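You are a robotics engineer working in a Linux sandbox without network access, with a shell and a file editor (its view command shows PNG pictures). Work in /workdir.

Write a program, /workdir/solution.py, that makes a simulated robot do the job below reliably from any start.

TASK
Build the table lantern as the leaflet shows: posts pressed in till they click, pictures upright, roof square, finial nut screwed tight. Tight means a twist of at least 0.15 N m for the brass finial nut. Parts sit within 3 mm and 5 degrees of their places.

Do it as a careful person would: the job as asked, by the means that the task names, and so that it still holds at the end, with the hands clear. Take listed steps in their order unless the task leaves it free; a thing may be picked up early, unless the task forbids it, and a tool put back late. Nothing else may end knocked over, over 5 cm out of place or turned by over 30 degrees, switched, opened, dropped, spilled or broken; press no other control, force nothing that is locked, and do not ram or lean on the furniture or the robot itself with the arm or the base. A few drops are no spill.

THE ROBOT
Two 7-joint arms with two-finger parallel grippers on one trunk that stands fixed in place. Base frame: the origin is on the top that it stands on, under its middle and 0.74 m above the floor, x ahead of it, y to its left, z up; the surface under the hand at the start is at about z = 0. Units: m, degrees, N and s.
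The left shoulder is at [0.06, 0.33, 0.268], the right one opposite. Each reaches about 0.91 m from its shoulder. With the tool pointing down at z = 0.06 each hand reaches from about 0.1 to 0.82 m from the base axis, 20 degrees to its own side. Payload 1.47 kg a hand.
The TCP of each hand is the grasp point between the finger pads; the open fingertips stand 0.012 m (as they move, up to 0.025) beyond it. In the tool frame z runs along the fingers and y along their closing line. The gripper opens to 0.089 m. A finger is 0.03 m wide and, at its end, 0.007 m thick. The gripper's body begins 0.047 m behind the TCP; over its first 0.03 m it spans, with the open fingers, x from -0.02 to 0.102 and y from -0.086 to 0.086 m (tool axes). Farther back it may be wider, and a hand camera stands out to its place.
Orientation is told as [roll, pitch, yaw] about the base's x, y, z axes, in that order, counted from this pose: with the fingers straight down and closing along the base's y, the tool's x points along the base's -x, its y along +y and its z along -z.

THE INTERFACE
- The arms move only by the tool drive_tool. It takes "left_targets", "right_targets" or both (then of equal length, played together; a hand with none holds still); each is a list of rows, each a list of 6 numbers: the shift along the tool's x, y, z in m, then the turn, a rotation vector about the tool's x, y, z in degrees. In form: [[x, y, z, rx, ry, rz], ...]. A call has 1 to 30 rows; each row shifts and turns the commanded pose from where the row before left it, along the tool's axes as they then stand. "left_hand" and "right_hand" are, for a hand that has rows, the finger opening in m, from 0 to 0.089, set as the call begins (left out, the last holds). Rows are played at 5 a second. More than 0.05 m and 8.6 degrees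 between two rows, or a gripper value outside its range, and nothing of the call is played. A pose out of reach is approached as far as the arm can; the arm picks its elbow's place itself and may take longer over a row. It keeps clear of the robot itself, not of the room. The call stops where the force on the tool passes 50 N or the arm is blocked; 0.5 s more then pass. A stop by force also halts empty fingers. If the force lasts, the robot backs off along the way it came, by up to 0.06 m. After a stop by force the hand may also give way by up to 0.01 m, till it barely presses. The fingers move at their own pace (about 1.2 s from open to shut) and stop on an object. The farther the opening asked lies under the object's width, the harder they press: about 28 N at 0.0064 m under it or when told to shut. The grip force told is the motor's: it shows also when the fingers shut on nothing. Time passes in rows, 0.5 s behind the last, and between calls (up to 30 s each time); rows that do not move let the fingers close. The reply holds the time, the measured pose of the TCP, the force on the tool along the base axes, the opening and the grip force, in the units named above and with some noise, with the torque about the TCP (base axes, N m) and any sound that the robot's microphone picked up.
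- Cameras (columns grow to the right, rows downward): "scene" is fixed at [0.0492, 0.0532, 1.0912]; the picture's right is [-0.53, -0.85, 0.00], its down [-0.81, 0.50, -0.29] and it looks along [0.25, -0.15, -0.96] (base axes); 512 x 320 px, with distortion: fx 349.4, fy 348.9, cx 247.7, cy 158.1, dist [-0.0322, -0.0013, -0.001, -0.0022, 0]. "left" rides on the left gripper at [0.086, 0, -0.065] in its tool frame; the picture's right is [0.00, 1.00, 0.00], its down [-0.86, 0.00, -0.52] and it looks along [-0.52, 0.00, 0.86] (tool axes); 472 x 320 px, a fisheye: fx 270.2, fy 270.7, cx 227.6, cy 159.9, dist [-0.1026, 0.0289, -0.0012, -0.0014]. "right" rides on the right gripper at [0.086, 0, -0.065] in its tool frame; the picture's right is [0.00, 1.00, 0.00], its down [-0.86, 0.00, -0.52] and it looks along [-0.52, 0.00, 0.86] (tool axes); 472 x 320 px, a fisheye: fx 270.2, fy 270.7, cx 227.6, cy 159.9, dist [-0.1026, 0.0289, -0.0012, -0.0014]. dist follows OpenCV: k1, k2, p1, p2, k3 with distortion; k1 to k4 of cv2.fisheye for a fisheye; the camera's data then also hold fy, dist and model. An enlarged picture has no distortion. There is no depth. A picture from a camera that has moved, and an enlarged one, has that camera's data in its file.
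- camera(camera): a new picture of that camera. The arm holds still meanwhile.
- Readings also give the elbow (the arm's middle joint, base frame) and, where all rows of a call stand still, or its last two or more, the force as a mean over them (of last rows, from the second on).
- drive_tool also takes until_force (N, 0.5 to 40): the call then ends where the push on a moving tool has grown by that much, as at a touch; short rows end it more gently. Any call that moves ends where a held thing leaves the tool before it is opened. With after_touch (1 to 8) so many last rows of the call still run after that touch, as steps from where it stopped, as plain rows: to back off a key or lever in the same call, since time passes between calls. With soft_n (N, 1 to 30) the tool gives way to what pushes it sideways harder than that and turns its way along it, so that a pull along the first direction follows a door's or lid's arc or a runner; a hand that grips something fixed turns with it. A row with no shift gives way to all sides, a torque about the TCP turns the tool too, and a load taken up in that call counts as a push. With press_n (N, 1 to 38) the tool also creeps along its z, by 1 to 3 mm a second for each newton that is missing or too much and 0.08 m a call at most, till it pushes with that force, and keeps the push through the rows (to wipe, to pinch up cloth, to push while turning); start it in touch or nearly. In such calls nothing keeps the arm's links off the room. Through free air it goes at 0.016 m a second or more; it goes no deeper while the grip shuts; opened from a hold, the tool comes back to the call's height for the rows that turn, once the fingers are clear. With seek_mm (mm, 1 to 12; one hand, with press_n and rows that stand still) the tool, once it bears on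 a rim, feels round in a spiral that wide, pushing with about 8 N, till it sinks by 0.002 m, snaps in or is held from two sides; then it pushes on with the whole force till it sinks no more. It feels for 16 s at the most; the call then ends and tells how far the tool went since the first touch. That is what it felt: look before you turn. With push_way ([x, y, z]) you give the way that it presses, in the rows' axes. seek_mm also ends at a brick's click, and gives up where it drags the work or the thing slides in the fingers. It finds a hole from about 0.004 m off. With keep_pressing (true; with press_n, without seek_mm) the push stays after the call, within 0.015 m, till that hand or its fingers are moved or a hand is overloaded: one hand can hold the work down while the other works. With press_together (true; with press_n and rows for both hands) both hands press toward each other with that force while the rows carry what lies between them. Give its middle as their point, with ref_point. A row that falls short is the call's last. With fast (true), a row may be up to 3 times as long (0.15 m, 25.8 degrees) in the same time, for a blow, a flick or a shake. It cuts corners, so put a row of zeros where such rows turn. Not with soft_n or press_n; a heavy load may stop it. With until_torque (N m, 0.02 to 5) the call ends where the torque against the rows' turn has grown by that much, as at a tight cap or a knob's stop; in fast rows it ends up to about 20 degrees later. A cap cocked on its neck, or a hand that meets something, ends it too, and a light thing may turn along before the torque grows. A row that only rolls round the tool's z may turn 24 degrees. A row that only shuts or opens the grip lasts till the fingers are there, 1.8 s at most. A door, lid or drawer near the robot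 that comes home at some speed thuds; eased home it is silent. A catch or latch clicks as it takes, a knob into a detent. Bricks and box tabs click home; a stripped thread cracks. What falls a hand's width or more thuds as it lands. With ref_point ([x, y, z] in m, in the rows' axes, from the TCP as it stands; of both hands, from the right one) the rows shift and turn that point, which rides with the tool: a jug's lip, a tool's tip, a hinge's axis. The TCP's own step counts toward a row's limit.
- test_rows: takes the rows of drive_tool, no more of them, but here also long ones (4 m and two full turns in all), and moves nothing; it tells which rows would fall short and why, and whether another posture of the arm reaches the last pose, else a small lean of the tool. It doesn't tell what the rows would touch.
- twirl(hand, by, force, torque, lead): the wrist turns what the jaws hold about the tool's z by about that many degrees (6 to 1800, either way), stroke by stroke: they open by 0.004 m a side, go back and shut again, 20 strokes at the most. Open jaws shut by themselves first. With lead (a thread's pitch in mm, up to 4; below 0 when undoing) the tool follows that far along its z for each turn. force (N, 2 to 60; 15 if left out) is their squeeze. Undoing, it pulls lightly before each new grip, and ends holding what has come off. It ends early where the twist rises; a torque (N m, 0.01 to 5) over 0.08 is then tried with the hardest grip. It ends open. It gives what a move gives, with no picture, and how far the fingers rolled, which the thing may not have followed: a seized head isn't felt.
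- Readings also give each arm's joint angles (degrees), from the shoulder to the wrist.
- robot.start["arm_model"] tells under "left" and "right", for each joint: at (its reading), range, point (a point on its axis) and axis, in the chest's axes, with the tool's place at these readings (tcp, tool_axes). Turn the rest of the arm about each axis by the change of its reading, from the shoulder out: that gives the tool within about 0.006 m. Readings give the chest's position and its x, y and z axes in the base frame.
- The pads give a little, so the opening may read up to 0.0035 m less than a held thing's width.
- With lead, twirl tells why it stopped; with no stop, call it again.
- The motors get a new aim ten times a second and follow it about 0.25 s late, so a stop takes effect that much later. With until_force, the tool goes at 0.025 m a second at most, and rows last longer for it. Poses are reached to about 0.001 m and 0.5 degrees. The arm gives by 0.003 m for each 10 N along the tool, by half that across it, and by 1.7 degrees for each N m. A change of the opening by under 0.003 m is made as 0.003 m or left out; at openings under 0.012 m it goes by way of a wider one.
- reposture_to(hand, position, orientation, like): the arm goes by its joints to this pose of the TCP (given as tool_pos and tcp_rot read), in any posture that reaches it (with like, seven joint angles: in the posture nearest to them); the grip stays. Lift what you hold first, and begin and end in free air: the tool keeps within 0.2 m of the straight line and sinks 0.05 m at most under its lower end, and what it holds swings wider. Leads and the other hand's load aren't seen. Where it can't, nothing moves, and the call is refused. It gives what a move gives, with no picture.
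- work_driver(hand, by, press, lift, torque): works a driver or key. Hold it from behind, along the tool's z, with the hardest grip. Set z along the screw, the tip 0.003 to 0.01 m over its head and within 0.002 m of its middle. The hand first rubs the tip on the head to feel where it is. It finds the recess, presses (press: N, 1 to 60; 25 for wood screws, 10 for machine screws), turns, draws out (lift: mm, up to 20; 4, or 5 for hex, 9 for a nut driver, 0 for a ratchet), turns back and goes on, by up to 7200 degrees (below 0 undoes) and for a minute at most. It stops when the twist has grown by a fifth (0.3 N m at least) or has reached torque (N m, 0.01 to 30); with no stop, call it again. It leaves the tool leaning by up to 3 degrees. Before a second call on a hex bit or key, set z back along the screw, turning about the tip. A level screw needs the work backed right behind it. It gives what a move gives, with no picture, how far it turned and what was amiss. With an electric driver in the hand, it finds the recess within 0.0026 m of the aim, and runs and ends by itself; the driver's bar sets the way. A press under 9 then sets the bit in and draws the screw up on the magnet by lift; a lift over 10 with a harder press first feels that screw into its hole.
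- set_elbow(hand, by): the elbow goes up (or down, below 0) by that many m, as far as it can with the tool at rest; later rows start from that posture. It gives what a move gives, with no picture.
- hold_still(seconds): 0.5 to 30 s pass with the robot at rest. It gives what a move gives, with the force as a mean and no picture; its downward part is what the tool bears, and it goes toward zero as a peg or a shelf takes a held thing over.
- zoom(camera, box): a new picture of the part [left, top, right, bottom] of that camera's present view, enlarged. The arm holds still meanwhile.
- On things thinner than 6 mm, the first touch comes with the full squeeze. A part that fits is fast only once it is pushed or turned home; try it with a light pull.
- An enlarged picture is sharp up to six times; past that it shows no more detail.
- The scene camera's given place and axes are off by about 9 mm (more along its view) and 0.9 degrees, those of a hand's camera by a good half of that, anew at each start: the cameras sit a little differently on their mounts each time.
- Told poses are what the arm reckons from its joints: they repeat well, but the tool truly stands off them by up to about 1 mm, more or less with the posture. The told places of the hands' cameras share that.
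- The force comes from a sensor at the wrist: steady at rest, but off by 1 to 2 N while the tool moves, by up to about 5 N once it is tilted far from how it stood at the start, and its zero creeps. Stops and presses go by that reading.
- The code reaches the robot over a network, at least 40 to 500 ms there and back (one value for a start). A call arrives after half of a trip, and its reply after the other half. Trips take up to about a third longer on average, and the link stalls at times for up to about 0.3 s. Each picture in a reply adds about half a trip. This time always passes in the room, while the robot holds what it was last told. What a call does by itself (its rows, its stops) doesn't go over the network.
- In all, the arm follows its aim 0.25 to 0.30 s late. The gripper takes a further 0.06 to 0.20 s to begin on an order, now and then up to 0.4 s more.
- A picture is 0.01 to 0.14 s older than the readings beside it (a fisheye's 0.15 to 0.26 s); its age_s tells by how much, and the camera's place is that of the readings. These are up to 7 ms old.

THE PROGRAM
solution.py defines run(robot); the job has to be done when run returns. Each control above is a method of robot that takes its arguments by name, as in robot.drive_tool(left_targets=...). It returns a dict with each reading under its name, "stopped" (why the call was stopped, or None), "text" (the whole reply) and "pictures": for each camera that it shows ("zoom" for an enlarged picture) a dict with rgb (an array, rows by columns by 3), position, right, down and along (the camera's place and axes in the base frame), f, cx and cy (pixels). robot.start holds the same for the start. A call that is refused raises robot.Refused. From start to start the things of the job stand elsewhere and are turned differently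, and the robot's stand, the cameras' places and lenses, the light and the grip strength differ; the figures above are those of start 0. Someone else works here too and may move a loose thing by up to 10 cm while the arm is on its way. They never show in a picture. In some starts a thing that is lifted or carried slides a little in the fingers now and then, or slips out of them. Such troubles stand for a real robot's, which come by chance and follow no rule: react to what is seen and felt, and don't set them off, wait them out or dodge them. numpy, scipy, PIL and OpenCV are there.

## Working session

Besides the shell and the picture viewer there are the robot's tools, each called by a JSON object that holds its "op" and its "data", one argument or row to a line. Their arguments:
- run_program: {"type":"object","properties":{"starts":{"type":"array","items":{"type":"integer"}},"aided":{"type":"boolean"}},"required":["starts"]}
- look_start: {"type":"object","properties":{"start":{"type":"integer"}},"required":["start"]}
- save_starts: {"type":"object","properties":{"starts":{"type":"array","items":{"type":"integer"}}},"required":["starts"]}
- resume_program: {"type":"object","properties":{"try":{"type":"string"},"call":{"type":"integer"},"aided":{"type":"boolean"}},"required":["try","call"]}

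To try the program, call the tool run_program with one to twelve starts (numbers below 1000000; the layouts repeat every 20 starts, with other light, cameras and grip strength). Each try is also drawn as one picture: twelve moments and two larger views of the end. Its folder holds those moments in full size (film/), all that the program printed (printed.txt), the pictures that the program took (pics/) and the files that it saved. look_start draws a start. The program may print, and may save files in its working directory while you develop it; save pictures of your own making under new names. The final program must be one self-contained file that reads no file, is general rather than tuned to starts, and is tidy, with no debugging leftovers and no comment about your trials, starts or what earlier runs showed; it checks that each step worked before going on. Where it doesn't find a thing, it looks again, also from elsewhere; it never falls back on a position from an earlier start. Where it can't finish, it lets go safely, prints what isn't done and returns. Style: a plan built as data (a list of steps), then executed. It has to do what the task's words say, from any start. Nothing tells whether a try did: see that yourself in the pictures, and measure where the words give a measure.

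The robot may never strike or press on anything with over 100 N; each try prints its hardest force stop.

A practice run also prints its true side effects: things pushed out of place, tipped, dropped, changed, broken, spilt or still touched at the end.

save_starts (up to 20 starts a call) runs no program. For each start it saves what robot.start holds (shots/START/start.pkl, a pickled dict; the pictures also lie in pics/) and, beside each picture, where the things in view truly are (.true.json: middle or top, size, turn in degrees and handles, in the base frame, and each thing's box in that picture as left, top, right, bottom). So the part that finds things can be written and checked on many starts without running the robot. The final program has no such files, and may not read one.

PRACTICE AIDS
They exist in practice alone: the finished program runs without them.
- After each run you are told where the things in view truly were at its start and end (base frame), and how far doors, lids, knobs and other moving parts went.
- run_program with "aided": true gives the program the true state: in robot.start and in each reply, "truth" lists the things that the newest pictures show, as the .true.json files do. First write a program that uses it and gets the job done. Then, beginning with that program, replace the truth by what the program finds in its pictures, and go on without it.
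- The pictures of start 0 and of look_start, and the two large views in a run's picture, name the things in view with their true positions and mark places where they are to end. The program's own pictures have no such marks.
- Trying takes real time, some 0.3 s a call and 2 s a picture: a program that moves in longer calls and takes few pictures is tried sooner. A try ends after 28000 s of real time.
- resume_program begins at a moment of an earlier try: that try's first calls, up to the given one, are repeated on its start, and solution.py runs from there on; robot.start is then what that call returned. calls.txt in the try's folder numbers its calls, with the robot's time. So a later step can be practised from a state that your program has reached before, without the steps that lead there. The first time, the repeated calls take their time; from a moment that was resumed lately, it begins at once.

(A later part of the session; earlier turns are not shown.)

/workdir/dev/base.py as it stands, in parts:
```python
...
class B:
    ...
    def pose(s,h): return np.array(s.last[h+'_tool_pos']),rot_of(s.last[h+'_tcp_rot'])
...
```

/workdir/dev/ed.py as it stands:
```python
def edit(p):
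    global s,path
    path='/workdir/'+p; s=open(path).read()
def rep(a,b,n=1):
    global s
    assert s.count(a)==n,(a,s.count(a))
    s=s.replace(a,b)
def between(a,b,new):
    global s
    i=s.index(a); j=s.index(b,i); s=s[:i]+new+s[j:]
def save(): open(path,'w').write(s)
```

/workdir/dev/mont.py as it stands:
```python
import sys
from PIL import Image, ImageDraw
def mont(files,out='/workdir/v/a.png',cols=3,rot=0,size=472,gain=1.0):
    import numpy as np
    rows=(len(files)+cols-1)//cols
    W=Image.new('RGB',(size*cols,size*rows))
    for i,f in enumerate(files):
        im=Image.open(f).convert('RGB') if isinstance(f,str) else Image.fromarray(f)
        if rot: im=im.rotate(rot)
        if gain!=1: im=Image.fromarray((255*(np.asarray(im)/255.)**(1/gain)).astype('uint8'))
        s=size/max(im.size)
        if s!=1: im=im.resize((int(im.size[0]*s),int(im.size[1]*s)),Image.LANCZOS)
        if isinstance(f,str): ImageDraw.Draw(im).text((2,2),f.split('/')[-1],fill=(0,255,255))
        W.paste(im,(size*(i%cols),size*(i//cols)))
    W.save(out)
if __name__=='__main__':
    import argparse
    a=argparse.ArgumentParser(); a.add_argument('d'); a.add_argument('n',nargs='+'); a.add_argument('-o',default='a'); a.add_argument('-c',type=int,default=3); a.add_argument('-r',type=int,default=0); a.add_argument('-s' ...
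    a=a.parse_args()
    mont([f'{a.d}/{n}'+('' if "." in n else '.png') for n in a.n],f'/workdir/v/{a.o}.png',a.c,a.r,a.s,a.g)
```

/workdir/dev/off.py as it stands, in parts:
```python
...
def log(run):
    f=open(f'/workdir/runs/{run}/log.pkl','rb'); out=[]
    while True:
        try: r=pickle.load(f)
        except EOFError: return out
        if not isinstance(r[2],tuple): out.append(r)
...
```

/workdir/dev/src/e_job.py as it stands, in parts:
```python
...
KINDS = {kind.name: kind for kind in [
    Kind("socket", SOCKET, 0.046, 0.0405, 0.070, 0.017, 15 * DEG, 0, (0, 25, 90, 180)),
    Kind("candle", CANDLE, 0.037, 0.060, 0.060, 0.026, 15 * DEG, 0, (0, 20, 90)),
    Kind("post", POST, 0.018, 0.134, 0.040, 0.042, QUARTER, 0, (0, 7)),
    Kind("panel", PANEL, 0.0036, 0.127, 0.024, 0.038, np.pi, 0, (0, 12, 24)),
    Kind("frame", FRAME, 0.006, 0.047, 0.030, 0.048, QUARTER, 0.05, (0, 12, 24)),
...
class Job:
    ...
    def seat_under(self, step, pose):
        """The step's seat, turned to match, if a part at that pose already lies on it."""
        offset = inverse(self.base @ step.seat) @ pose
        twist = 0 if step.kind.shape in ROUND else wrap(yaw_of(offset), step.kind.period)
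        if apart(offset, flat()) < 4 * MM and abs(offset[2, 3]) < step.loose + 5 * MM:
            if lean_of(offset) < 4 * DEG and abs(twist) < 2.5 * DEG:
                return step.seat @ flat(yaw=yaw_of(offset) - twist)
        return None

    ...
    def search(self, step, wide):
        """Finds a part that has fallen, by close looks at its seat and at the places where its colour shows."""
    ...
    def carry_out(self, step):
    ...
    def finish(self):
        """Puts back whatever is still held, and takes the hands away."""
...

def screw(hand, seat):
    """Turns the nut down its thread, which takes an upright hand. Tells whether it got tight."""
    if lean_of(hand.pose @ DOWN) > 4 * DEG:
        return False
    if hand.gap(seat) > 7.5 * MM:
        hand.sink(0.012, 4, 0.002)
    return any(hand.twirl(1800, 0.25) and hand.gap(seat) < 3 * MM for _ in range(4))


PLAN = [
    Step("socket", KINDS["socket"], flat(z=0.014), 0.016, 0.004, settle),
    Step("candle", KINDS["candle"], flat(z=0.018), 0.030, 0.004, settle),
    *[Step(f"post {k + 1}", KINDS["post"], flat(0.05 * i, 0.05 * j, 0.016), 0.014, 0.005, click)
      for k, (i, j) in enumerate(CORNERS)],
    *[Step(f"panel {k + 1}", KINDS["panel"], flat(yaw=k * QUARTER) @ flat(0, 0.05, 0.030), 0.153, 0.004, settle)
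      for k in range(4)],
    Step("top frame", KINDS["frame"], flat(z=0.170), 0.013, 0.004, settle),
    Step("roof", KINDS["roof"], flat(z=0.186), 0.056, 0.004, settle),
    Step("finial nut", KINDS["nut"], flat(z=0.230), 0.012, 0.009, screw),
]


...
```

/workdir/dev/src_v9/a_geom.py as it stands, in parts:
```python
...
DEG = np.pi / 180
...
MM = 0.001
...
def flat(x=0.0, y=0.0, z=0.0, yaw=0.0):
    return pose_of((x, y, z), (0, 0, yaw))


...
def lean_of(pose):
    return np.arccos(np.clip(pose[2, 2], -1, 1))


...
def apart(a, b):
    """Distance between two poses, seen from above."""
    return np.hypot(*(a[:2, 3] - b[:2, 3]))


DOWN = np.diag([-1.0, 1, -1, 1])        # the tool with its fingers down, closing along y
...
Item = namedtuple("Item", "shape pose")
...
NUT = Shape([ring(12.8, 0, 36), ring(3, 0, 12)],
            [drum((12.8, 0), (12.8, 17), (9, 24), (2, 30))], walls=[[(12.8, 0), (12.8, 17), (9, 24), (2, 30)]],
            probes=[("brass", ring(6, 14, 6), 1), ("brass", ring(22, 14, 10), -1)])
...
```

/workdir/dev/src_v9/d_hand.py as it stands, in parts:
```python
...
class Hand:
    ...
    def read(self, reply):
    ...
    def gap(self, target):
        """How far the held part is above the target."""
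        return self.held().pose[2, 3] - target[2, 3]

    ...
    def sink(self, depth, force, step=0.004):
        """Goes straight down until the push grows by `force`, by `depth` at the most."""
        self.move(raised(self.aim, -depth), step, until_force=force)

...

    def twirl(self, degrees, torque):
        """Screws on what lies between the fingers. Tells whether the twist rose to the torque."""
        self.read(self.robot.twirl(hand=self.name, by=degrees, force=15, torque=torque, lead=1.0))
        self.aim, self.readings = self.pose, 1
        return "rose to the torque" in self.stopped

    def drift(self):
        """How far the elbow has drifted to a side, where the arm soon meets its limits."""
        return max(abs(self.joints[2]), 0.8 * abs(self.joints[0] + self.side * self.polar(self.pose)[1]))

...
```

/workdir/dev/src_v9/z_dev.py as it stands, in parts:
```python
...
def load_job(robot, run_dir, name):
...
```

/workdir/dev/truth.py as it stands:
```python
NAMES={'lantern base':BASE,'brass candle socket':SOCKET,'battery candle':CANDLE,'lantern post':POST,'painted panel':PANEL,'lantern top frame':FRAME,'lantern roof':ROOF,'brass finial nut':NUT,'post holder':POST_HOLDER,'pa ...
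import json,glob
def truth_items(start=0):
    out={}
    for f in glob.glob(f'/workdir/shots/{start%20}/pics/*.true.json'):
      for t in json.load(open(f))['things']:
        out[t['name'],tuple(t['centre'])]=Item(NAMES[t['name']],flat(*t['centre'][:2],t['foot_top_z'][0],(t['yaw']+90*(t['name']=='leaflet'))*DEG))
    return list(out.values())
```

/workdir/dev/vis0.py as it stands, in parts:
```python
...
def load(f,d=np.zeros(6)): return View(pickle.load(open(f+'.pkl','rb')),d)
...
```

```bash
cd /workdir; sed -n '/STEP top frame/,/STEP finial/p' runs/036_start275/dev.txt | cut -c1-250; python3 dev/slides.py '036_*'
```

```text
STEP top frame
    chose right [235.8 -459.9 47.0 | [0. 0.] yaw -172.7] pen 0 polar [  0.22 136.26] room 80.8 cost 17.4
  #246 469s drive r29 right_hand=0.03 p=[235.5,-459.3,146.1] r=[-0.1,0.1,-172.8] F=[-0.5,-0.2,-0.3] T=[0.02,-0.07,0.0] o=30.1 g=0.2 J=[-8,-57,-30,169,-27,66,-21] 
    fit 247 FRAME [236.3 -459.6 0.0 | [0. 0.] yaw -82.6] d=[-0.3  0.6  0. ] [0.  0.  0.1] score 0.94 n 206
  #248 471s drive r2  p=[236.0,-459.5,106.4] r=[-0.3,0.0,-172.8] F=[-0.5,-0.1,-0.3] T=[0.02,-0.07,0.0] o=30.1 g=0.1 J=[-9,-51,-34,173,-31,57,-21] 
  #249 474s drive r3 until_force=6 p=[236.5,-459.3,46.3] r=[-0.1,0.1,-172.8] F=[-0.3,-0.1,-0.1] T=[0.02,-0.04,0.01] o=30.1 g=0.0 J=[-9,-34,-40,177,-37,36,-20] 
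  #250 476s drive r2 right_hand=0.0 p=[236.4,-459.4,46.4] r=[-0.1,0.1,-172.8] F=[-0.5,-0.1,0.2] T=[0.01,-0.07,0.01] o=5.9 g=27.4 J=[-9,-34,-40,177,-37,36,-20] 
  #251 478s drive r4  p=[236.3,-458.8,76.2] r=[-0.1,0.1,-172.8] F=[-0.3,-0.1,-1.8] T=[0.02,-0.03,0.0] o=5.9 g=27.2 J=[-10,-44,-37,176,-34,47,-21] 
  #253 483s drive r22  p=[298.5,-102.9,281.5] r=[0.0,0.0,-91.5] F=[-0.2,0.1,-1.7] T=[-0.01,-0.03,0.0] o=5.9 g=27.7 J=[41,-29,2,135,1,74,-46] 
  #254 485s drive r5  p=[254.6,-145.0,281.9] r=[0.0,0.0,-91.5] F=[-0.4,0.0,-1.8] T=[0.02,-0.06,0.0] o=5.9 g=27.3 J=[42,-42,1,144,1,79,-46] 
    fit 255 FRAM [254.4 -144.8 234.9 | [0. 0.] yaw -91.3] d=[-0.2 -0.2 20.7] [0.  0.  0.2] score 0.97 n 114
    in hand moved [ 0.2 -0.1  0.6] [ 0.   0.  -0.2]
    fit 256 BASE+SOCK+CAND+POST+PANE [255.7 -95.4 -0.0 | [0. 0.] yaw 88.9] d=[-0.2  0.2  0. ] [0.  0.  0.3] score 0.84 n 299
  #257 488s drive r3  p=[255.3,-95.1,277.7] r=[-0.1,-0.1,-91.0] F=[-0.2,-0.3,-1.4] T=[0.05,-0.04,0.0] o=5.9 g=26.9 J=[44,-34,5,139,3,75,-42] 
  #258 489s drive r5  p=[255.9,-95.1,235.4] r=[-0.1,-0.1,-91.1] F=[-0.3,-0.2,-1.7] T=[0.03,-0.03,0.0] o=5.9 g=27.7 J=[44,-33,5,146,3,68,-42] 
  #259 492s drive r10 until_force=4 p=[255.9,-94.8,216.6] r=[-0.1,0.0,-91.1] F=[-0.6,-0.5,-0.2] T=[0.1,-0.04,0.02] o=5.9 g=27.4 J=[44,-32,6,148,3,64,-42] stopped in row 7 (right hand): FORCE
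    touch [-0.0 0.8 -0.4 | [0.  0.1] yaw 0.2]
  #260 493s drive r10 until_force=9 p=[256.1,-94.7,216.6] r=[-0.1,0.0,-91.1] F=[-0.8,-0.5,0.4] T=[-0.02,-0.05,-0.01] o=5.9 g=27.3 J=[44,-32,6,148,3,64,-42] stopped in row 4 (right hand): FORCE
    touch [0.2 0.9 -0.4 | [0.  0.1] yaw 0.2]
  #261 495s drive r2 right_hand=0.03 p=[255.9,-95.7,216.2] r=[-0.1,0.0,-91.1] F=[-0.3,-0.2,0.0] T=[0.05,-0.05,0.0] o=30.1 g=0.0 J=[44,-32,6,148,3,64,-42] 
  #262 497s drive r7  p=[255.6,-95.4,321.4] r=[-0.1,0.0,-91.1] F=[-0.4,-0.2,-0.2] T=[0.05,-0.05,0.0] o=30.1 g=0.1 J=[44,-34,5,132,3,82,-42] 
    fit 263 FRAME [255.4 -95.2 170.0 | [0. 0.] yaw -1.1] d=[-0.3  0.2 -0. ] [0.  0.  0.1] score 0.94 n 212
=== state s11 at call 263
STEP roof
    chose right [446.8 -619.8 54.0 | [0. 0.] yaw 134.9] pen 0 polar [  0.48 188.23] room 1272.3 cost 25.7
  #265 504s drive r27 right_hand=0.055 p=[446.3,-619.8,119.1] r=[0.1,-0.2,135.0] F=[-0.3,-0.1,-0.2] T=[0.01,-0.03,0.01] o=54.9 g=0.0 J=[-8,12,-29,123,8,47,2] 
    fit 266 ROOF [447.2 -622.4 0.0 | [0. 0.] yaw 44.6] d=[-1.6 -2.1  0. ] [ 0.   0.  -0.3] score 0.93 n 104
  #267 506s drive r3  p=[446.6,-622.6,79.1] r=[0.1,-0.2,135.0] F=[-0.2,-0.2,-0.1] T=[0.04,-0.03,0.0] o=54.9 g=0.1 J=[-7,18,-31,124,14,42,-2] 
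  #268 508s drive r2 until_force=6 p=[446.5,-621.9,53.9] r=[0.1,-0.2,134.5] F=[-0.4,-0.2,-0.2] T=[0.04,-0.05,0.0] o=54.9 g=0.1 J=[-8,21,-29,124,16,38,-3] 
  #269 510s drive r2 right_hand=0.0 p=[446.5,-621.9,54.1] r=[0.1,-0.1,134.5] F=[-0.4,-0.5,-0.3] T=[0.11,-0.04,0.01] o=30.1 g=28.0 J=[-8,21,-29,124,16,38,-3] 
  #270 511s drive r4  p=[446.9,-621.9,84.3] r=[0.1,-0.2,134.5] F=[-0.5,-0.1,-1.6] T=[0.03,-0.06,-0.01] o=30.1 g=27.8 J=[-7,17,-31,124,13,42,-1] 
  #272 518s drive r30  p=[318.3,-125.1,330.4] r=[-0.2,0.0,-91.1] F=[0.0,-0.4,-1.5] T=[0.07,0.0,0.0] o=30.1 g=28.1 J=[38,-29,0,127,0,82,-51] 
  #273 520s drive r6  p=[254.0,-176.3,330.4] r=[0.2,-0.1,-91.2] F=[-0.4,-0.3,-1.3] T=[0.04,-0.05,0.01] o=30.1 g=28.2 J=[38,-46,0,138,0,88,-50] 
    fit 274 ROOF [253.9 -175.3 275.9 | [ 0.2 -0.1] yaw -90.9] d=[-0.3 -0.3  5. ] [-0.   0.   0.3] score 0.97 n 96
    in hand moved [ 0.3 -0.2  0.4] [ 0.   0.  -0.3]
    fit 275 BASE+SOCK+CAND+POST+PANE+FRAM [254.9 -95.5 -0.0 | [0. 0.] yaw 88.8] d=[-0.1  0.8 -0. ] [ 0.   0.  -0.1] score 0.95 n 42
  #276 523s drive r4  p=[254.5,-95.8,325.8] r=[0.2,0.0,-91.6] F=[-0.4,-0.3,-1.4] T=[0.05,-0.04,0.0] o=30.1 g=27.9 J=[40,-35,8,132,4,83,-43] 
  #277 524s drive r3  p=[254.7,-97.0,302.3] r=[0.2,0.1,-91.6] F=[-0.5,-0.3,-1.1] T=[0.05,-0.07,0.0] o=30.1 g=28.2 J=[40,-35,8,136,4,79,-43] 
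  #278 528s drive r17 until_force=4 p=[255.3,-96.8,240.0] r=[0.2,0.1,-91.6] F=[-0.5,-0.1,-0.7] T=[0.07,-0.08,0.01] o=30.1 g=27.6 J=[40,-34,8,145,5,68,-43] stopped in row 15 (right hand): FORCE
    touch [-0.4 0.1 -0.5 | [-0.1  0.2] yaw -0.0]
  #279 529s drive r10 until_force=9 p=[255.5,-96.5,239.9] r=[0.2,0.1,-91.6] F=[-0.6,-0.4,0.0] T=[-0.03,-0.12,-0.02] o=30.1 g=28.2 J=[40,-34,8,145,5,68,-43] stopped in row 4 (right hand): FORCE
    touch [-0.6 -0.2 -0.6 | [-0.1  0.2] yaw -0.0]
  #280 531s drive r2 right_hand=0.055 p=[255.5,-96.5,239.9] r=[0.2,0.1,-91.6] F=[-0.5,-0.1,-0.3] T=[0.04,-0.08,0.0] o=55.3 g=0.1 J=[40,-34,8,145,5,68,-43] 
  #281 532s drive r5  p=[254.4,-96.8,309.8] r=[0.1,0.0,-91.6] F=[-0.4,-0.2,-0.3] T=[0.03,-0.05,0.0] o=55.3 g=0.1 J=[40,-35,8,134,4,80,-43] 
    fit 282 ROOF [255.2 -95.6 186.0 | [0. 0.] yaw 178.8] d=[-0.2  0.1 -0. ] [0.  0.  0.1] score 0.89 n 100
=== state s12 at call 282
STEP finial nut
036_start260 soc:0 can:0 pos:-1 pos:2 pos:0 pos:2 pan:3 pan:5 pan:7 pan:-1 top:3 roo:-0 fin:OUT fin:2/t3
036_start261 soc:OUT soc:1 can:-0 pos:-1 pos:0 pos:23 pos:0 pan:1 pan:17 pan:-1 pan:0 top:1 roo:1 fin:1
036_start263 soc:0 can:-1 pos:-1 pos:-0 pos:0 pos:-1 pan:-1 pan:1 pan:1 pan:0 top:1 roo:0 fin:0
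036_start268 soc:1 can:0 pos:-0 pos:0 pos:0 pos:1 pan:0 pan:-1 pan:34 pan:-0 top:4/t15 roo:1 fin:-0
036_start269 soc:0 can:1 pos:0 pos:0 pos:1 pos:-1 pan:-0 pan:-0 pan:-1 pan:-1 top:-1 roo:-1 fin:0
036_start272 soc:-1 can:-0 pos:-0 pos:-1 pos:1 pos:-1 pan:-0 pan:0 pan:-0 pan:-0 top:-0 roo:-1 fin:-1
036_start275 soc:0 can:-0 pos:0 pos:1 pos:0 pos:1 pan:0 pan:1 pan:-1 pan:-0 top:-1 roo:0 fin:3/t15
036_start277 soc:1 can:-0 pos:-1 pos:0 pos:0 pos:2 pan:1 pan:-0 pan:6 pan:-1 top:3/t15 roo:OUT roo:1 fin:-0
```

```bash
cd /workdir; sed -n '/STEP finial/,$p' runs/036_start275/dev.txt | cut -c1-330 | head -70
```

```text
STEP finial nut
  #283 538s drive r16  p=[272.7,-583.0,381.6] r=[-0.1,0.2,168.5] F=[-0.4,-0.1,-0.3] T=[0.03,-0.06,-0.01] o=55.3 g=0.1 J=[-6,-34,-30,117,-16,93,-21] 
  #284 539s set_e r0 by=0.3 p=[272.8,-583.0,381.5] r=[0.0,0.1,168.6] F=[-0.6,-0.3,-0.3] T=[0.05,-0.09,0.0] o=55.3 g=0.1 J=[-13,-32,-25,117,-13,92,-24] right hand out of reach,approached as far as the arm can: row 1
    chose left [200.9 214.9 31.0 | [ -0. -15.] yaw 120.0] pen 0.013 polar [  0.18 159.26] room 1038.2 cost 44.1
  #286 540s set_e r0 by=0.3 p=[272.7,-582.1,381.6] r=[0.0,0.1,168.6] F=[-0.3,-0.3,-0.4] T=[0.04,-0.05,0.0] o=55.3 g=0.0 J=[-25,-29,-18,118,-8,91,-29] right hand out of reach,approached as far as the arm can: row 1
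  #287 546s drive l27 left_hand=0.05 p=[210.7,198.2,105.1] r=[-0.1,-15.1,120.0] F=[0.2,0.5,-0.3] T=[-0.06,0.06,0.04] o=50.0 g=0.1 J=[-2,-47,51,164,30,69,-42] 
    fit 288 NUT [203.0 214.3 0.0 | [0. 0.] yaw 0.0] d=[ 2.1 -0.6  0. ] [0. 0. 0.] score 0.95 n 58
  #289 548s drive l2  p=[207.0,206.6,66.4] r=[0.0,-15.3,120.0] F=[0.5,0.2,-0.4] T=[-0.02,0.1,0.05] o=50.0 g=0.1 J=[-3,-41,56,169,33,59,-42] 
  #290 550s drive l2 until_force=6 p=[202.7,214.4,31.1] r=[0.0,-15.2,120.0] F=[0.4,0.4,-0.2] T=[-0.05,0.07,0.04] o=50.0 g=0.1 J=[6,-26,46,173,22,43,-31] 
  #291 552s drive l2 left_hand=0.0 p=[202.6,214.5,31.1] r=[-0.1,-15.2,120.0] F=[0.3,0.3,-0.2] T=[-0.03,0.07,0.04] o=25.5 g=27.9 J=[6,-26,46,173,22,43,-31] 
  #292 554s drive l4  p=[202.5,214.1,60.7] r=[0.0,-15.1,120.0] F=[0.4,0.4,-1.0] T=[-0.05,0.08,0.04] o=25.5 g=27.5 J=[10,-35,42,172,23,53,-33] 
  #294 560s drive l21  p=[254.0,-94.9,308.6] r=[-0.1,0.1,88.7] F=[0.0,-0.2,-0.7] T=[0.05,0.02,0.01] o=25.5 g=28.2 J=[10,-4,53,107,4,76,-29] 
    fit 295 NUT [254.8 -103.5 279.1 | [-0.1 15.1] yaw 88.7] d=[-0.2 -0.9  4.9] [ 0.  0. -0.] score 0.91 n 43
    in hand moved [ 0.1 -0.4 -0.4] [ 0. -0.  0.]
    fit 296 BASE+SOCK+CAND+POST+PANE+FRAM+ROOF [256.3 -97.1 -0.0 | [0. 0.] yaw 88.9] d=[-1.6 -1.4 -0. ] [0.  0.  0.1] score 0.93 n 104
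  #297 563s drive l6  p=[255.1,-96.4,302.7] r=[0.1,-14.9,88.8] F=[0.4,0.2,-0.7] T=[-0.04,0.06,0.04] o=25.5 g=27.8 J=[21,16,56,90,-17,95,-13] 
  #298 564s drive l3  p=[255.5,-96.4,278.7] r=[0.1,-14.9,88.8] F=[0.1,0.4,-0.7] T=[-0.06,0.03,0.03] o=25.5 g=27.6 J=[20,16,56,94,-17,91,-13] 
  #299 566s drive l10 until_force=4 p=[255.4,-96.4,267.2] r=[0.0,-14.9,88.8] F=[0.1,0.4,0.3] T=[0.0,0.02,0.04] o=25.5 g=27.7 J=[20,16,55,96,-17,90,-12] stopped in row 5 (left hand): FORCE
    touch [-0.4 -0.2 6.5 | [-0.1 -0.1] yaw -0.1]
  #300 567s drive l2 left_hand=0.05 p=[255.4,-96.4,267.2] r=[0.0,-14.9,88.8] F=[0.1,0.2,0.2] T=[-0.04,0.03,0.03] o=49.7 g=0.1 J=[20,16,55,96,-17,90,-12] 
  #301 569s drive l6  p=[255.4,-95.8,349.0] r=[0.0,-14.9,88.8] F=[0.1,0.0,-0.3] T=[0.01,0.02,0.02] o=49.7 g=0.2 J=[24,17,55,82,-17,103,-14] 
  #302 575s drive l25  p=[272.6,583.1,381.4] r=[-0.2,0.1,-156.0] F=[-0.1,-0.3,0.0] T=[0.05,-0.01,0.01] o=49.7 g=0.1 J=[-42,-28,-6,118,-3,90,-23] 
  #303 577s drive r2 right_hand=0.05 p=[272.7,-582.2,381.7] r=[0.0,0.1,168.6] F=[-0.3,-0.3,-0.5] T=[0.05,-0.05,0.0] o=50.4 g=0.2 J=[-25,-30,-18,118,-9,91,-29] 
    chose right [255.8 -97.0 264.5 | [ 0.  -0.1] yaw -91.2] pen 0 polar [  0.3  141.16] room 0.3 cost 20.2
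  #305 581s drive r18 right_hand=0.05 p=[254.9,-96.1,342.5] r=[-0.2,-0.2,-91.2] F=[-0.4,-0.5,-0.3] T=[0.08,-0.06,0.0] o=50.4 g=0.1 J=[21,-37,20,128,12,87,-52] 
    fit 306 NUT [255.2 -95.3 236.5 | [-0.1 -0.1] yaw -31.2] d=[-1.5  1.2  0. ] [ 0. -0.  0.] score 0.77 n 52
  #307 583s drive r3  p=[254.7,-95.0,302.3] r=[-0.2,-0.2,-91.2] F=[-0.4,-0.2,-0.2] T=[0.04,-0.06,0.0] o=50.4 g=0.0 J=[21,-37,22,135,13,81,-52] 
  #308 585s drive r2 until_force=6 p=[254.9,-94.8,264.9] r=[-0.2,-0.2,-91.2] F=[-0.6,-0.3,0.0] T=[0.05,-0.1,-0.01] o=50.4 g=0.0 J=[22,-37,23,141,14,75,-52] 
  #309 587s drive r2 right_hand=0.0 p=[255.3,-94.8,264.9] r=[0.2,-0.2,-91.3] F=[1.8,0.7,0.1] T=[0.08,-0.09,0.01] o=25.5 g=27.6 J=[22,-37,23,141,14,74,-52] 
  #310 653s twirl r0 by=1800 force=15 torque=0.25 lead=1.0 p=[255.5,-95.6,262.8] r=[-0.2,-0.2,38.3] F=[-0.4,-0.2,-0.2] T=[0.02,-0.06,0.0] o=38.8 g=0.1 J=[-13,-55,45,139,35,86,156] fingers rolled: 1130.0 / strokes: 7
  #311 715s twirl r0 by=1800 force=15 torque=0.25 lead=1.0 p=[256.3,-96.0,263.1] r=[0.4,0.0,28.2] F=[-0.4,0.0,-0.1] T=[0.01,-0.06,-0.01] o=38.8 g=0.1 J=[-13,-54,45,139,35,86,166] fingers rolled: 910.0 / strokes: 6
  #312 740s twirl r0 by=1800 force=15 torque=0.25 lead=1.0 p=[256.3,-96.0,263.1] r=[0.1,-0.4,125.9] F=[-0.4,-0.3,0.0] T=[0.05,-0.06,0.0] o=38.8 g=0.0 J=[11,-40,31,141,20,76,84] fingers rolled: 138.0 / strokes: 3 / stopped: the twist at the wrist rose to the torque asked for
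  #313 753s twirl r0 by=1800 force=15 torque=0.25 lead=1.0 p=[256.2,-95.6,263.0] r=[0.2,-0.5,121.0] F=[0.0,-0.3,0.1] T=[0.05,0.0,0.0] o=38.8 g=0.1 J=[10,-41,31,141,21,77,88] fingers rolled: 1.0 / strokes: 2 / stopped: the twist at the wrist rose to the torque asked for
  #314 754s drive r2 right_hand=0.05 p=[256.2,-95.6,263.0] r=[0.2,-0.5,121.0] F=[-0.1,-0.3,0.1] T=[0.05,-0.02,0.0] o=50.0 g=0.1 J=[10,-41,31,141,21,77,88] 
  #315 756s drive r6  p=[255.6,-95.8,344.8] r=[0.2,-0.5,121.0] F=[-0.3,-0.1,-0.1] T=[0.02,-0.04,-0.01] o=50.0 g=0.1 J=[8,-40,28,127,18,89,89] 
  #316 758s set_e r0 by=0.3 p=[256.1,-95.7,344.7] r=[0.2,-0.5,121.0] F=[-0.2,-0.4,0.0] T=[0.08,-0.02,-0.01] o=50.0 g=0.1 J=[34,-34,11,128,7,86,102] right hand out of reach,approached as far as the arm can: row 1
    chose right [256.0 -95.3 262.6 | [ 0.1 -0.5] yaw 136.0] pen 0 polar [  0.31 274.14] room 0.0 cost 19.5
  #318 760s drive r6 right_hand=0.05 p=[256.7,-95.0,339.3] r=[0.2,-0.5,135.9] F=[0.0,-0.2,0.0] T=[0.05,0.0,0.0] o=50.0 g=0.1 J=[37,-34,9,129,6,85,88] 
    fit 319 NUT [254.0 -92.8 234.6 | [-0.3 -0.4] yaw -179.0] d=[ 1.7 -2.3 -0. ] [ 0.  0. -0.] score 0.45 n 51
  #320 762s drive r3  p=[254.5,-93.2,300.0] r=[0.2,-0.5,135.9] F=[0.0,-0.2,0.3] T=[0.04,0.0,-0.01] o=50.0 g=0.0 J=[37,-34,10,136,6,79,88] 
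  #321 764s drive r2 until_force=6 p=[254.3,-92.8,262.4] r=[0.3,-0.5,135.9] F=[-0.2,-0.1,0.1] T=[0.03,-0.03,0.0] o=50.0 g=0.0 J=[38,-34,10,141,6,73,89] 
  #322 766s drive r2 right_hand=0.0 p=[254.1,-92.9,262.4] r=[0.3,-0.5,135.9] F=[-0.4,-0.5,0.1] T=[0.02,0.01,-0.03] o=25.5 g=27.8 J=[38,-34,10,141,6,73,89] 
  #323 769s drive r4  p=[254.8,-92.5,292.4] r=[0.3,-0.5,135.9] F=[-0.3,-0.1,-2.9] T=[0.02,-0.04,-0.01] o=25.5 g=28.0 J=[38,-34,10,137,6,78,89] 
  #325 772s drive r10  p=[255.9,-97.1,304.2] r=[0.0,-0.1,178.7] F=[-0.3,0.0,-3.0] T=[0.01,-0.03,-0.01] o=25.5 g=28.1 J=[47,-34,2,135,2,79,50] 
    fit 326 NUT [256.0 -95.8 271.3 | [ 0.  -0.1] yaw 178.7] d=[-0.  -1.3  0.5] [0. 0. 0.] score 0.29 n 45
    fit 326 NUT [263.6 -96.5 275.4 | [0.  5.2] yaw 178.7] d=[-5.1 -0.8  4.5] [-0.   5.3  0. ] score 0.58 n 45
    in hand moved [ 7.6 -0.4  1. ] [-0.   5.3  0. ]
    fit 327 BASE+SOCK+CAND+POST+PANE+FRAM+ROOF [250.0 -93.9 -0.0 | [0. 0.] yaw 88.5] d=[ 3.   6.4 -0. ] [ 0.   0.  -0.4] score 0.16 n 91
finial nut: the lantern is not where it was
=== state r327 at call 327
  #328 776s hold_ r0 seconds=1.5 p=[255.9,-97.1,304.2] r=[0.0,-0.1,178.7] F=[-0.3,-0.1,-3.1] T=[0.02,-0.03,0.0] o=25.5 g=27.8 J=[47,-34,2,135,2,79,50] 
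  #329 780s drive r16  p=[272.9,-583.1,379.0] r=[0.0,-0.2,109.9] F=[0.0,0.0,-3.3] T=[0.04,0.01,0.0] o=25.5 g=27.7 J=[8,-39,-38,117,-22,96,45] 
  #330 781s set_e r0 by=0.3 p=[272.9,-582.6,378.9] r=[0.0,-0.2,110.0] F=[-0.1,-0.2,-3.0] T=[0.05,-0.01,0.0] o=25.5 g=27.6 J=[-20,-30,-21,118,-10,91,31] right hand out of reach,approached as far as the arm can: row 1
  #332 788s drive l30 left_hand=0.089 p=[360.9,35.2,410.3] r=[0.1,19.7,0.7] F=[0.5,0.4,-0.5] T=[-0.04,0.11,0.03] o=88.9 g=0.1 J=[19,5,19,81,11,110,-139] 
  #333 789s drive l1 left_hand=0.089 p=[360.9,35.3,410.2] r=[0.1,19.7,0.8] F=[0.3,0.3,-0.6] T=[-0.02,0.09,0.02] o=88.9 g=0.1 J=[19,5,19,81,11,110,-139] 
  #336 793s drive l14 left_hand=0.089 p=[263.7,302.3,409.5] r=[0.1,19.9,79.0] F=[-0.2,-0.5,0.3] T=[0.12,-0.03,-0.01] o=88.9 g=0.1 J=[-11,-45,-2,125,17,108,-109] 
  #339 797s drive l15 left_hand=0.089 p=[297.9,-0.2,409.9] r=[0.0,19.9,164.6] F=[-0.7,-0.8,0.5] T=[0.12,-0.07,0.04] o=88.9 g=0.1 J=[-35,-65,47,112,47,94,-2] 
  #342 800s drive l10 left_hand=0.089 p=[340.8,237.1,410.0] r=[0.0,20.0,155.8] F=[-0.5,-0.7,0.5] T=[0.12,-0.05,0.04] o=88.9 g=0.0 J=[-34,-58,23,130,33,89,-39] 
    find BASE+SOCK+CAND+POST+PANE+FRAM+ROOF 1 0.63 [256.4 -97.7 -0.0 | [0. 0.] yaw 88.9] moved 1
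finial nut: the lantern's base was not found
=== state r343 at call 343
  #344 806s hold_ l0 seconds=1.5 p=[340.8,237.1,410.0] r=[0.0,20.0,155.9] F=[-0.4,-0.7,0.6] T=[0.12,-0.03,0.04] o=88.9 g=0.1 J=[-34,-58,23,130,33,89,-39] 
  #345 810s drive l11  p=[271.7,582.5,380.1] r=[0.2,0.0,-135.9] F=[0.0,-0.3,-0.1] T=[0.06,0.01,0.01] o=88.9 g=0.0 J=[-71,-29,15,118,7,90,-14] 
  #347 816s drive l30 left_hand=0.089 p=[368.7,-16.1,407.6] r=[0.1,19.2,1.4] F=[0.5,0.4,-0.9] T=[-0.05,0.11,0.02] o=88.9 g=0.1 J=[0,18,54,71,1,109,-125] 
  #348 818s drive l4 left_hand=0.089 p=[351.6,-36.6,408.8] r=[0.3,20.3,-5.7] F=[0.5,0.4,-0.6] T=[-0.03,0.14,0.03] o=88.9 g=0.0 J=[6,23,55,66,-2,112,-126] 
  #351 822s drive l13 left_hand=0.089 p=[267.3,230.8,409.2] r=[0.2,20.0,62.6] F=[0.0,-0.3,-0.4] T=[0.06,0.02,-0.02] o=88.9 g=0.0 J=[-29,-44,17,121,28,115,-126] 
  #354 827s drive l16 left_hand=0.089 p=[290.1,-61.4,408.6] r=[-0.1,20.0,158.6] F=[-0.3,-0.7,0.1] T=[0.11,-0.03,0.03] o=88.9 g=0.1 J=[-13,-38,55,108,24,76,17] 
  #357 830s drive l11 left_hand=0.089 p=[335.4,178.3,409.6] r=[0.0,20.0,145.1] F=[-0.6,-1.1,0.3] T=[0.18,-0.06,0.05] o=88.9 g=0.0 J=[-1,-49,15,130,20,79,-25] 
    find BASE+SOCK+CAND+POST+PANE+FRAM+ROOF 1 0.59 [255.6 -98.6 -0.0 | [0. 0.] yaw 88.5] moved 2
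finial nut: the lantern's base was not found
```

```bash
cd /workdir; python3 - <<'EOF'
import glob,re
for f in sorted(glob.glob('runs/0[23][2356789]_*/dev.txt')):
    if f[5:8] in ('022','023','025','026'): continue
    t=open(f).read()
    if 'STEP finial' not in t: continue
    b=t.split('STEP finial')[1].split('\n'); out=[]
    for i,l in enumerate(b):
        if ' twirl ' in l:
            z=lambda l: re.search(r'p=\[\S+?,\S+?,(\S+?)\]',l)[1]
            if not out or ' twirl ' not in b[i-1]:
                p=next(x for x in b[i-1::-1] if ' p=[' in x); out.append(('RG ' if 'hand=0.0' in p else '')+z(p)+' >')
            out.append(z(l)+'('+re.search(r'rolled: (\d+)',l)[1]+('T' if 'rose to the torque' in l else '')+')')
    print(f[5:-8],*out)
EOF
```

```text
027_start45
027_start59 264.9 > 263.0(1130) 261.5(900) 261.0(132T)
028_start60 RG 263.9 > 261.2(1160) 261.5(900) 260.9(107T)
028_start64 263.9 > 260.7(1120) 257.9(930) 257.7(110T)
028_start68 263.6 > 260.1(1130) 257.6(900) 257.9(133T)
028_start70 263.8 > 260.5(1140) 257.4(900) 257.7(133T)
028_start72 263.9 > 261.0(1060) 258.1(970) 257.7(134T)
028_start73 RG 264.2 > 259.8(1100) 256.0(900) 256.0(133T)
028_start75
029_start61 264.5 > 259.3(1130) 255.9(900) 255.6(134T)
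029_start62 263.2 > 260.2(1020) 258.7(900) 257.9(231T)
029_start63 264.0 > 261.4(1000) 258.6(900) 257.6(257T)
029_start65 263.7 > 260.2(1070) 257.9(880) 256.7(232T)
029_start66 264.5 > 262.3(990) 261.0(900) 260.0(283T)
029_start67 263.5 > 261.6(1150) 260.6(900) 260.9(109T) 260.8(1T) RG 261.9 > 261.7(11T) 261.5(2T) 261.2(1T)
029_start69 265.4 > 262.4(1070) 259.2(890) 259.0(208T)
029_start95 RG 265.2 > 263.9(1090) 261.7(950) 261.4(139T)
032_start50 264.7 > 262.4(1140) 260.0(900) 259.4(131T)
032_start51 RG 264.5 > 261.2(1170) 258.3(900) 258.0(104T)
032_start74 267.3 > 264.2(1070) 261.8(900) 261.9(206T)
032_start80 RG 264.6 > 262.4(1070) 259.9(900) 259.7(184T)
032_start84 264.4 > 262.2(1150) 261.1(900) 260.8(133T)
032_start88 264.9 > 261.7(1130) 259.0(900) 258.6(132T)
032_start92 264.3 > 262.2(1130) 259.5(900) 259.4(133T)
032_start93 RG 264.0 > 260.5(1170) 258.1(900) 257.2(109T)
033_start200 RG 264.0 > 262.0(1100) 260.3(900) 260.0(138T)
033_start202 263.3 > 261.6(940) 258.3(900) 257.6(311T)
033_start205 264.1 > 261.5(1070) 259.2(880) 258.4(230T)
033_start209 264.3 > 261.1(1060) 259.5(900) 259.0(206T)
033_start216 264.4 > 262.0(1140) 259.3(900) 258.8(108T)
033_start217 264.2 > 260.5(1080) 257.4(960) 257.2(133T)
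033_start218 264.8 > 261.2(1130) 259.2(900) 258.7(152T)
033_start219 264.8 > 263.0(1130) 260.2(900) 260.4(142T)
035_start243 263.8 > 261.6(1030) 259.8(890) 258.2(258T)
035_start244 264.2 > 261.2(1130) 258.3(920) 257.4(133T)
035_start246 263.5 > 261.5(1020) 260.4(900) 260.4(257T) 260.2(19T) RG 261.8 > 261.6(1T) 261.3(1T)
035_start248 264.1 > 260.6(1100) 258.3(900) 257.3(133T)
035_start255 RG 264.1 > 261.2(1090) 257.7(1010) 257.9(84T)
036_start260 266.0 > 263.7(1070) 261.3(880) 261.1(237T)
036_start261 264.8 > 262.0(1130) 259.9(900) 259.3(132T)
036_start263 264.9 > 262.4(990) 259.7(900) 259.1(284T)
036_start268 264.0 > 259.0(1130) 255.5(900) 255.8(133T)
036_start269 264.2 > 261.2(1060) 259.1(900) 258.6(206T)
036_start272 263.3 > 260.0(1120) 257.4(910) 257.3(134T)
036_start275 RG 264.9 > 262.8(1130) 263.1(910) 263.1(138T) 263.0(1T)
036_start277 263.6 > 260.6(1010) 257.5(900) 255.9(258T)
```

```bash
cd /workdir; python3 - <<'EOF'
exec(open('/workdir/dev/off.py').read())
L=log('036_start275')
r=L[312][2]; print({k:v for k,v in r.items() if not k.startswith(('left','right','chest','pictures','truth','text'))}); print(r['text'][-400:])
EOF
grep -n "=== state" runs/036_start275/dev.txt | tail -8
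```

```text
{'stopped': 'the twist at the wrist rose to the torque asked for', 'clock': 739.8, 'head pan, tilt': [-11.8, 59.1], 'fingers rolled': 138.0, 'strokes': 3}
que: [0.05, -0.06, 0.0]
right_opening: 0.0388
right_gripper_force: 0.0
right_joint angles: [10.6, -40.5, 30.6, 140.8, 20.3, 76.5, 84.0]
right_elbow: [-0.0979, -0.3329, 0.5199]
chest position: [0.0, 0.0001, 0.268]
chest axes: [[1.0, 0.0, 0.0], [0.0, 1.0, 0.0], [0.0, 0.0, 1.0]]
head pan, tilt: [-11.8, 59.1]
fingers rolled: 138.0
strokes: 3
stopped: the twist at the wrist rose to the torque asked for
278:=== state s10 at call 244
301:=== state s11 at call 263
324:=== state s12 at call 282
374:=== state r327 at call 327
385:=== state r343 at call 343
395:=== state r358 at call 358
405:=== state r373 at call 373
415:=== state r388 at call 388
```

```bash
cd /workdir; python3 - <<'EOF'
exec(open('/workdir/dev/ed.py').read())
edit('dev/src/d_hand.py')
between('    def twirl(self','    def drift','''    def twirl(self, turns, torque):
        """Screws what lies between the fingers on or off. Returns the turns made, and if the twist rose to the torque."""
        reply = self.robot.twirl(hand=self.name, by=360 * turns, force=15, torque=torque, lead=1.0 if turns > 0 else -1.0)
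        self.read(reply)
        self.aim, self.readings = self.pose, 1
        return reply.get("fingers rolled", 0) / 360, "rose to the torque" in self.stopped

''')
save()
edit('dev/src/e_job.py')
between('def screw(hand','PLAN = [','''def screw(hand, seat):
    """Turns the nut down its thread, which takes an upright hand and a deep hold. Tells whether it got tight.

    A nut that binds within its first turns may have caught the thread askew, and is undone again.
    """
    if lean_of(hand.pose @ DOWN) > 4 * DEG or hand.load.pose[2, 3] > KINDS["nut"].grip + 5 * MM:
        return False
    if hand.gap(seat) > 7.5 * MM:
        hand.sink(0.012, 4, 0.002)
    total = 0
    for _ in range(4):
        turns, tight = hand.twirl(5, 0.25)
        total += turns
        if tight and total < 1.5:
            hand.twirl(-2, 0.6)
        if tight:
            return total >= 1.5
    return False


''')
rep("if apart(offset, flat()) < 4 * MM and","if apart(offset, flat()) < step.loose + 2 * MM and")
save()
EOF
cat > dev/m15.py <<'EOF'

def run(robot):
    job = load_job(robot, '036_start275', 's12')
    step = PLAN[-1]
    job.carry_out(step)
    print('first done')
    job.built.pop(); job.lots['nut'] = [Item(NUT, job.base @ step.seat)]; job.stray = job.base @ step.seat
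    job.carry_out(step)
    print('second done')
    job.finish()
EOF
python3 dev/build.py dev/m15.py
```

```text
built 1655 lines
```

{"op": "resume_program", "data": {
  "try": "runs/036_start275",
  "call": 282,
  "aided": true
}}

```text
start 275: the program ran to its end; ended at 910 s after 55 calls; force stops 0; side effects: none; picture: runs/037_start275/film.png
truly, at the start (base frame, m): lantern base middle [0.256, -0.096, 0.015], turned 179.0 degrees; painted panel middle [0.216, -0.285, 0.076], turned -74.0 degrees; painted panel middle [0.258, -0.274, 0.076], turned -74.0 degrees; painted panel middle [0.304, -0.261, 0.076], turned -74.0 degrees; painted panel middle [0.35, -0.248, 0.076], turned -74.0 degrees; brass candle socket middle [0.206, 0.062, 0.017], turned -147.0 degrees; battery candle middle [0.447, -0.207, 0.04], turned 0.0 degrees; lantern top frame middle [0.236, -0.46, 0.036], turned -83.0 degrees; lantern roof middle [0.447, -0.622, 0.022], turned 135.0 degrees; lantern post middle [0.431, 0.186, 0.092], turned -128.0 degrees; lantern post middle [0.4, 0.147, 0.092], turned -128.0 degrees; lantern post middle [0.37, 0.107, 0.092], turned -128.0 degrees; lantern post middle [0.339, 0.068, 0.092], turned -128.0 degrees; brass finial nut middle [0.202, 0.214, 0.015], turned -105.0 degrees; panel holder middle [0.283, -0.267, 0.015], turned -74.0 degrees; post holder middle [0.385, 0.127, 0.011], turned -128.0 degrees
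truly, at the end (base frame, m): lantern base middle [0.256, -0.096, 0.015], turned 179.0 degrees; painted panel middle [0.306, -0.096, 0.1], turned 89.0 degrees; painted panel middle [0.258, -0.045, 0.1], turned -1.0 degrees; painted panel middle [0.207, -0.094, 0.1], turned 89.0 degrees; painted panel middle [0.255, -0.145, 0.1], turned -1.0 degrees; brass candle socket middle [0.256, -0.096, 0.031], turned 122.0 degrees; battery candle middle [0.257, -0.095, 0.059], turned 29.0 degrees; lantern top frame middle [0.256, -0.096, 0.206], turned -1.0 degrees; lantern roof middle [0.256, -0.096, 0.208], turned -90.0 degrees; lantern post middle [0.307, -0.047, 0.1], turned -1.0 degrees; lantern post middle [0.305, -0.147, 0.1], turned -91.0 degrees; lantern post middle [0.205, -0.145, 0.1], turned 179.0 degrees; lantern post middle [0.208, -0.045, 0.1], turned -91.0 degrees; brass finial nut middle [0.256, -0.096, 0.245], turned -156.0 degrees
first done
second done
cpu 7
```

```bash
cd /workdir; grep -v "test:" runs/037_start275/dev.txt | cut -c1-300 | sed -n '22,70p' | sed 's/F=\[[^]]*\] //; s/J=\[[^]]*\] //'
```

```text
  #301 569s drive l6  p=[256.1,-96.6,349.1] r=[0.1,-15.0,88.5] T=[-0.01,0.06,0.03] o=49.7 g=0.1 
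  #302 576s drive l25  p=[270.8,582.6,379.2] r=[0.5,0.1,-156.0] T=[0.06,0.01,0.01] o=49.7 g=0.1 
  #303 577s drive r2 right_hand=0.05 p=[272.6,-582.9,382.0] r=[0.1,0.1,168.3] T=[0.05,-0.06,0.0] o=50.4 g=0.1 
    chose right [256.2 -97.1 264.5 | [-0.2  0. ] yaw -91.4] pen 0 polar [  0.3  141.34] room 0.3 cost 20.3
  #305 582s drive r18 right_hand=0.05 p=[256.1,-98.3,342.4] r=[0.0,0.0,-91.4] T=[0.04,-0.02,0.0] o=50.4 g=0.1 
    fit 306 NUT [255.5 -95.7 236.5 | [-0.1  0.2] yaw -31.4] d=[-1.3  0.9 -0. ] [-0. -0.  0.] score 0.82 n 51
  #307 583s drive r3  p=[255.8,-95.9,302.5] r=[0.0,-0.1,-91.4] T=[0.05,-0.03,0.0] o=50.4 g=0.1 
  #308 586s drive r2 until_force=6 p=[255.6,-96.1,264.6] r=[-0.1,-0.1,-91.4] T=[0.04,-0.05,0.0] o=50.4 g=0.2 
  #309 588s drive r2 right_hand=0.0 p=[255.6,-96.1,264.8] r=[0.0,0.0,-91.4] T=[0.02,-0.03,0.0] o=25.5 g=27.3 
  #310 652s twirl r0 by=1800 force=15 torque=0.25 lead=1.0 p=[255.6,-96.1,262.9] r=[0.2,-0.9,28.5] T=[0.01,-0.04,0.0] o=38.8 g=0.1 fingers rolled: 1140.0 / strokes: 7
  #311 714s twirl r0 by=1800 force=15 torque=0.25 lead=1.0 p=[255.6,-96.0,261.7] r=[-0.8,-0.9,27.9] T=[0.06,-0.01,0.0] o=38.8 g=0.1 fingers rolled: 900.0 / strokes: 6
  #312 739s twirl r0 by=1800 force=15 torque=0.25 lead=1.0 p=[256.0,-95.6,260.7] r=[-0.3,1.0,125.5] T=[0.03,-0.05,0.0] o=38.8 g=0.1 fingers rolled: 138.0 / strokes: 3 / stopped: the twist at the wrist rose to the torque asked for
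  #313 740s drive r2 right_hand=0.05 p=[256.0,-95.6,260.6] r=[-0.3,1.0,125.5] T=[0.02,-0.04,0.0] o=50.0 g=0.0 
  #314 742s drive r6  p=[256.5,-95.9,342.7] r=[-0.3,1.0,125.5] T=[0.07,0.0,-0.01] o=50.0 g=0.0 
first done
=== state s12 at call 314
STEP finial nut
  #315 744s set_e r0 by=0.3 p=[256.2,-95.8,342.7] r=[-0.3,1.0,125.5] T=[0.04,-0.04,-0.01] o=50.0 g=0.0 right hand out of reach,approached as far as the arm can: row 1
    chose right [256.5 -97.1 258.0 | [0. 0.] yaw -121.1] pen 0 polar [  0.3 171. ] room 0.0 cost 23.8
  #317 748s drive r19 right_hand=0.05 p=[256.4,-97.6,335.0] r=[-0.3,-0.1,-121.4] T=[0.05,-0.02,0.0] o=50.0 g=0.0 
    fit 318 NUT [256.2 -95.2 230.0 | [0. 0.] yaw 88.9] d=[1.9 0.3 0. ] [0. 0. 0.] score 0.79 n 53
  #319 750s drive r3  p=[255.9,-95.2,294.9] r=[0.2,-0.1,-121.4] T=[0.02,-0.03,-0.01] o=50.0 g=0.1 
  #320 752s drive r2 until_force=6 p=[256.0,-95.7,257.9] r=[0.2,0.0,-121.4] T=[0.03,0.0,0.0] o=50.0 g=0.1 
  #321 754s drive r2 right_hand=0.0 p=[256.1,-95.7,258.2] r=[0.2,0.0,-121.4] T=[0.04,-0.07,-0.01] o=25.5 g=27.7 
  #322 766s twirl r0 by=1800 force=15 torque=0.25 lead=1.0 p=[256.1,-96.0,258.1] r=[-0.1,0.1,-128.6] T=[0.01,-0.02,-0.01] o=39.2 g=0.0 fingers rolled: 1.0 / strokes: 2 / stopped: the twist at the wrist rose to the torque asked for
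  #323 821s twirl r0 by=-720 force=15 torque=0.6 lead=-1.0 p=[256.5,-95.7,261.8] r=[0.6,-0.8,51.9] T=[0.06,-0.02,-0.01] o=39.5 g=0.0 fingers rolled: -720.0 / strokes: 5
  #324 822s drive r2 right_hand=0.05 p=[256.5,-95.7,261.7] r=[0.6,-0.8,51.9] T=[0.06,-0.02,-0.01] o=49.7 g=0.1 
  #325 824s drive r6  p=[256.6,-95.6,343.6] r=[0.6,-0.8,51.9] T=[0.06,-0.01,-0.02] o=49.7 g=0.0 
  #326 826s set_e r0 by=0.3 p=[256.8,-95.6,343.8] r=[0.6,-0.8,51.8] T=[0.06,-0.01,-0.01] o=49.7 g=0.0 right hand out of reach,approached as far as the arm can: row 1
    chose right [256.2 -96.0 261.6 | [ 0.1 -1. ] yaw 81.9] pen 0 polar [3.1000e-01 3.2811e+02] room 0.0 cost 21.8
  #328 833s drive r30 right_hand=0.05 p=[257.1,-95.8,341.3] r=[0.2,-1.0,-168.0] T=[0.02,-0.04,-0.01] o=49.7 g=0.0 
  #329 838s drive r18 right_hand=0.05 p=[256.5,-96.1,339.1] r=[0.0,-0.8,82.1] T=[0.05,-0.04,-0.02] o=49.7 g=0.0 
    fit 330 NUT [256.4 -97.1 233.6 | [-0.1  1. ] yaw -98.1] d=[1.5 0.3 0. ] [ 0. -0. -0.] score 0.78 n 51
  #331 840s drive r3  p=[256.6,-97.3,298.5] r=[0.0,-0.7,82.2] T=[0.05,-0.02,-0.01] o=50.0 g=0.1 
  #332 842s drive r2 until_force=6 p=[256.8,-96.9,261.5] r=[0.0,-0.8,82.1] T=[0.06,-0.01,-0.01] o=49.7 g=0.2 
  #333 844s drive r2 right_hand=0.0 p=[256.6,-96.9,261.8] r=[0.0,-1.2,82.1] T=[0.1,-0.01,-0.01] o=25.2 g=28.1 
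  #334 903s twirl r0 by=1800 force=15 torque=0.25 lead=1.0 p=[256.3,-96.2,260.3] r=[-0.8,-0.4,156.6] T=[0.05,-0.04,-0.01] o=38.8 g=0.1 fingers rolled: 683.0 / strokes: 6 / stopped: the twist at the wrist rose to the torque asked for
  #335 904s drive r2 right_hand=0.05 p=[256.3,-96.2,260.3] r=[-0.8,-0.4,156.6] T=[0.03,-0.03,-0.01] o=50.0 g=0.1 
  #336 906s drive r6  p=[256.0,-96.6,343.1] r=[-0.8,-0.4,156.6] T=[0.06,-0.04,-0.01] o=50.0 g=0.1 
second done
  #337 910s drive r16  p=[272.4,-582.7,379.3] r=[-0.1,0.0,110.1] T=[0.02,-0.02,-0.01] o=50.0 g=0.0 
cpu 7
```

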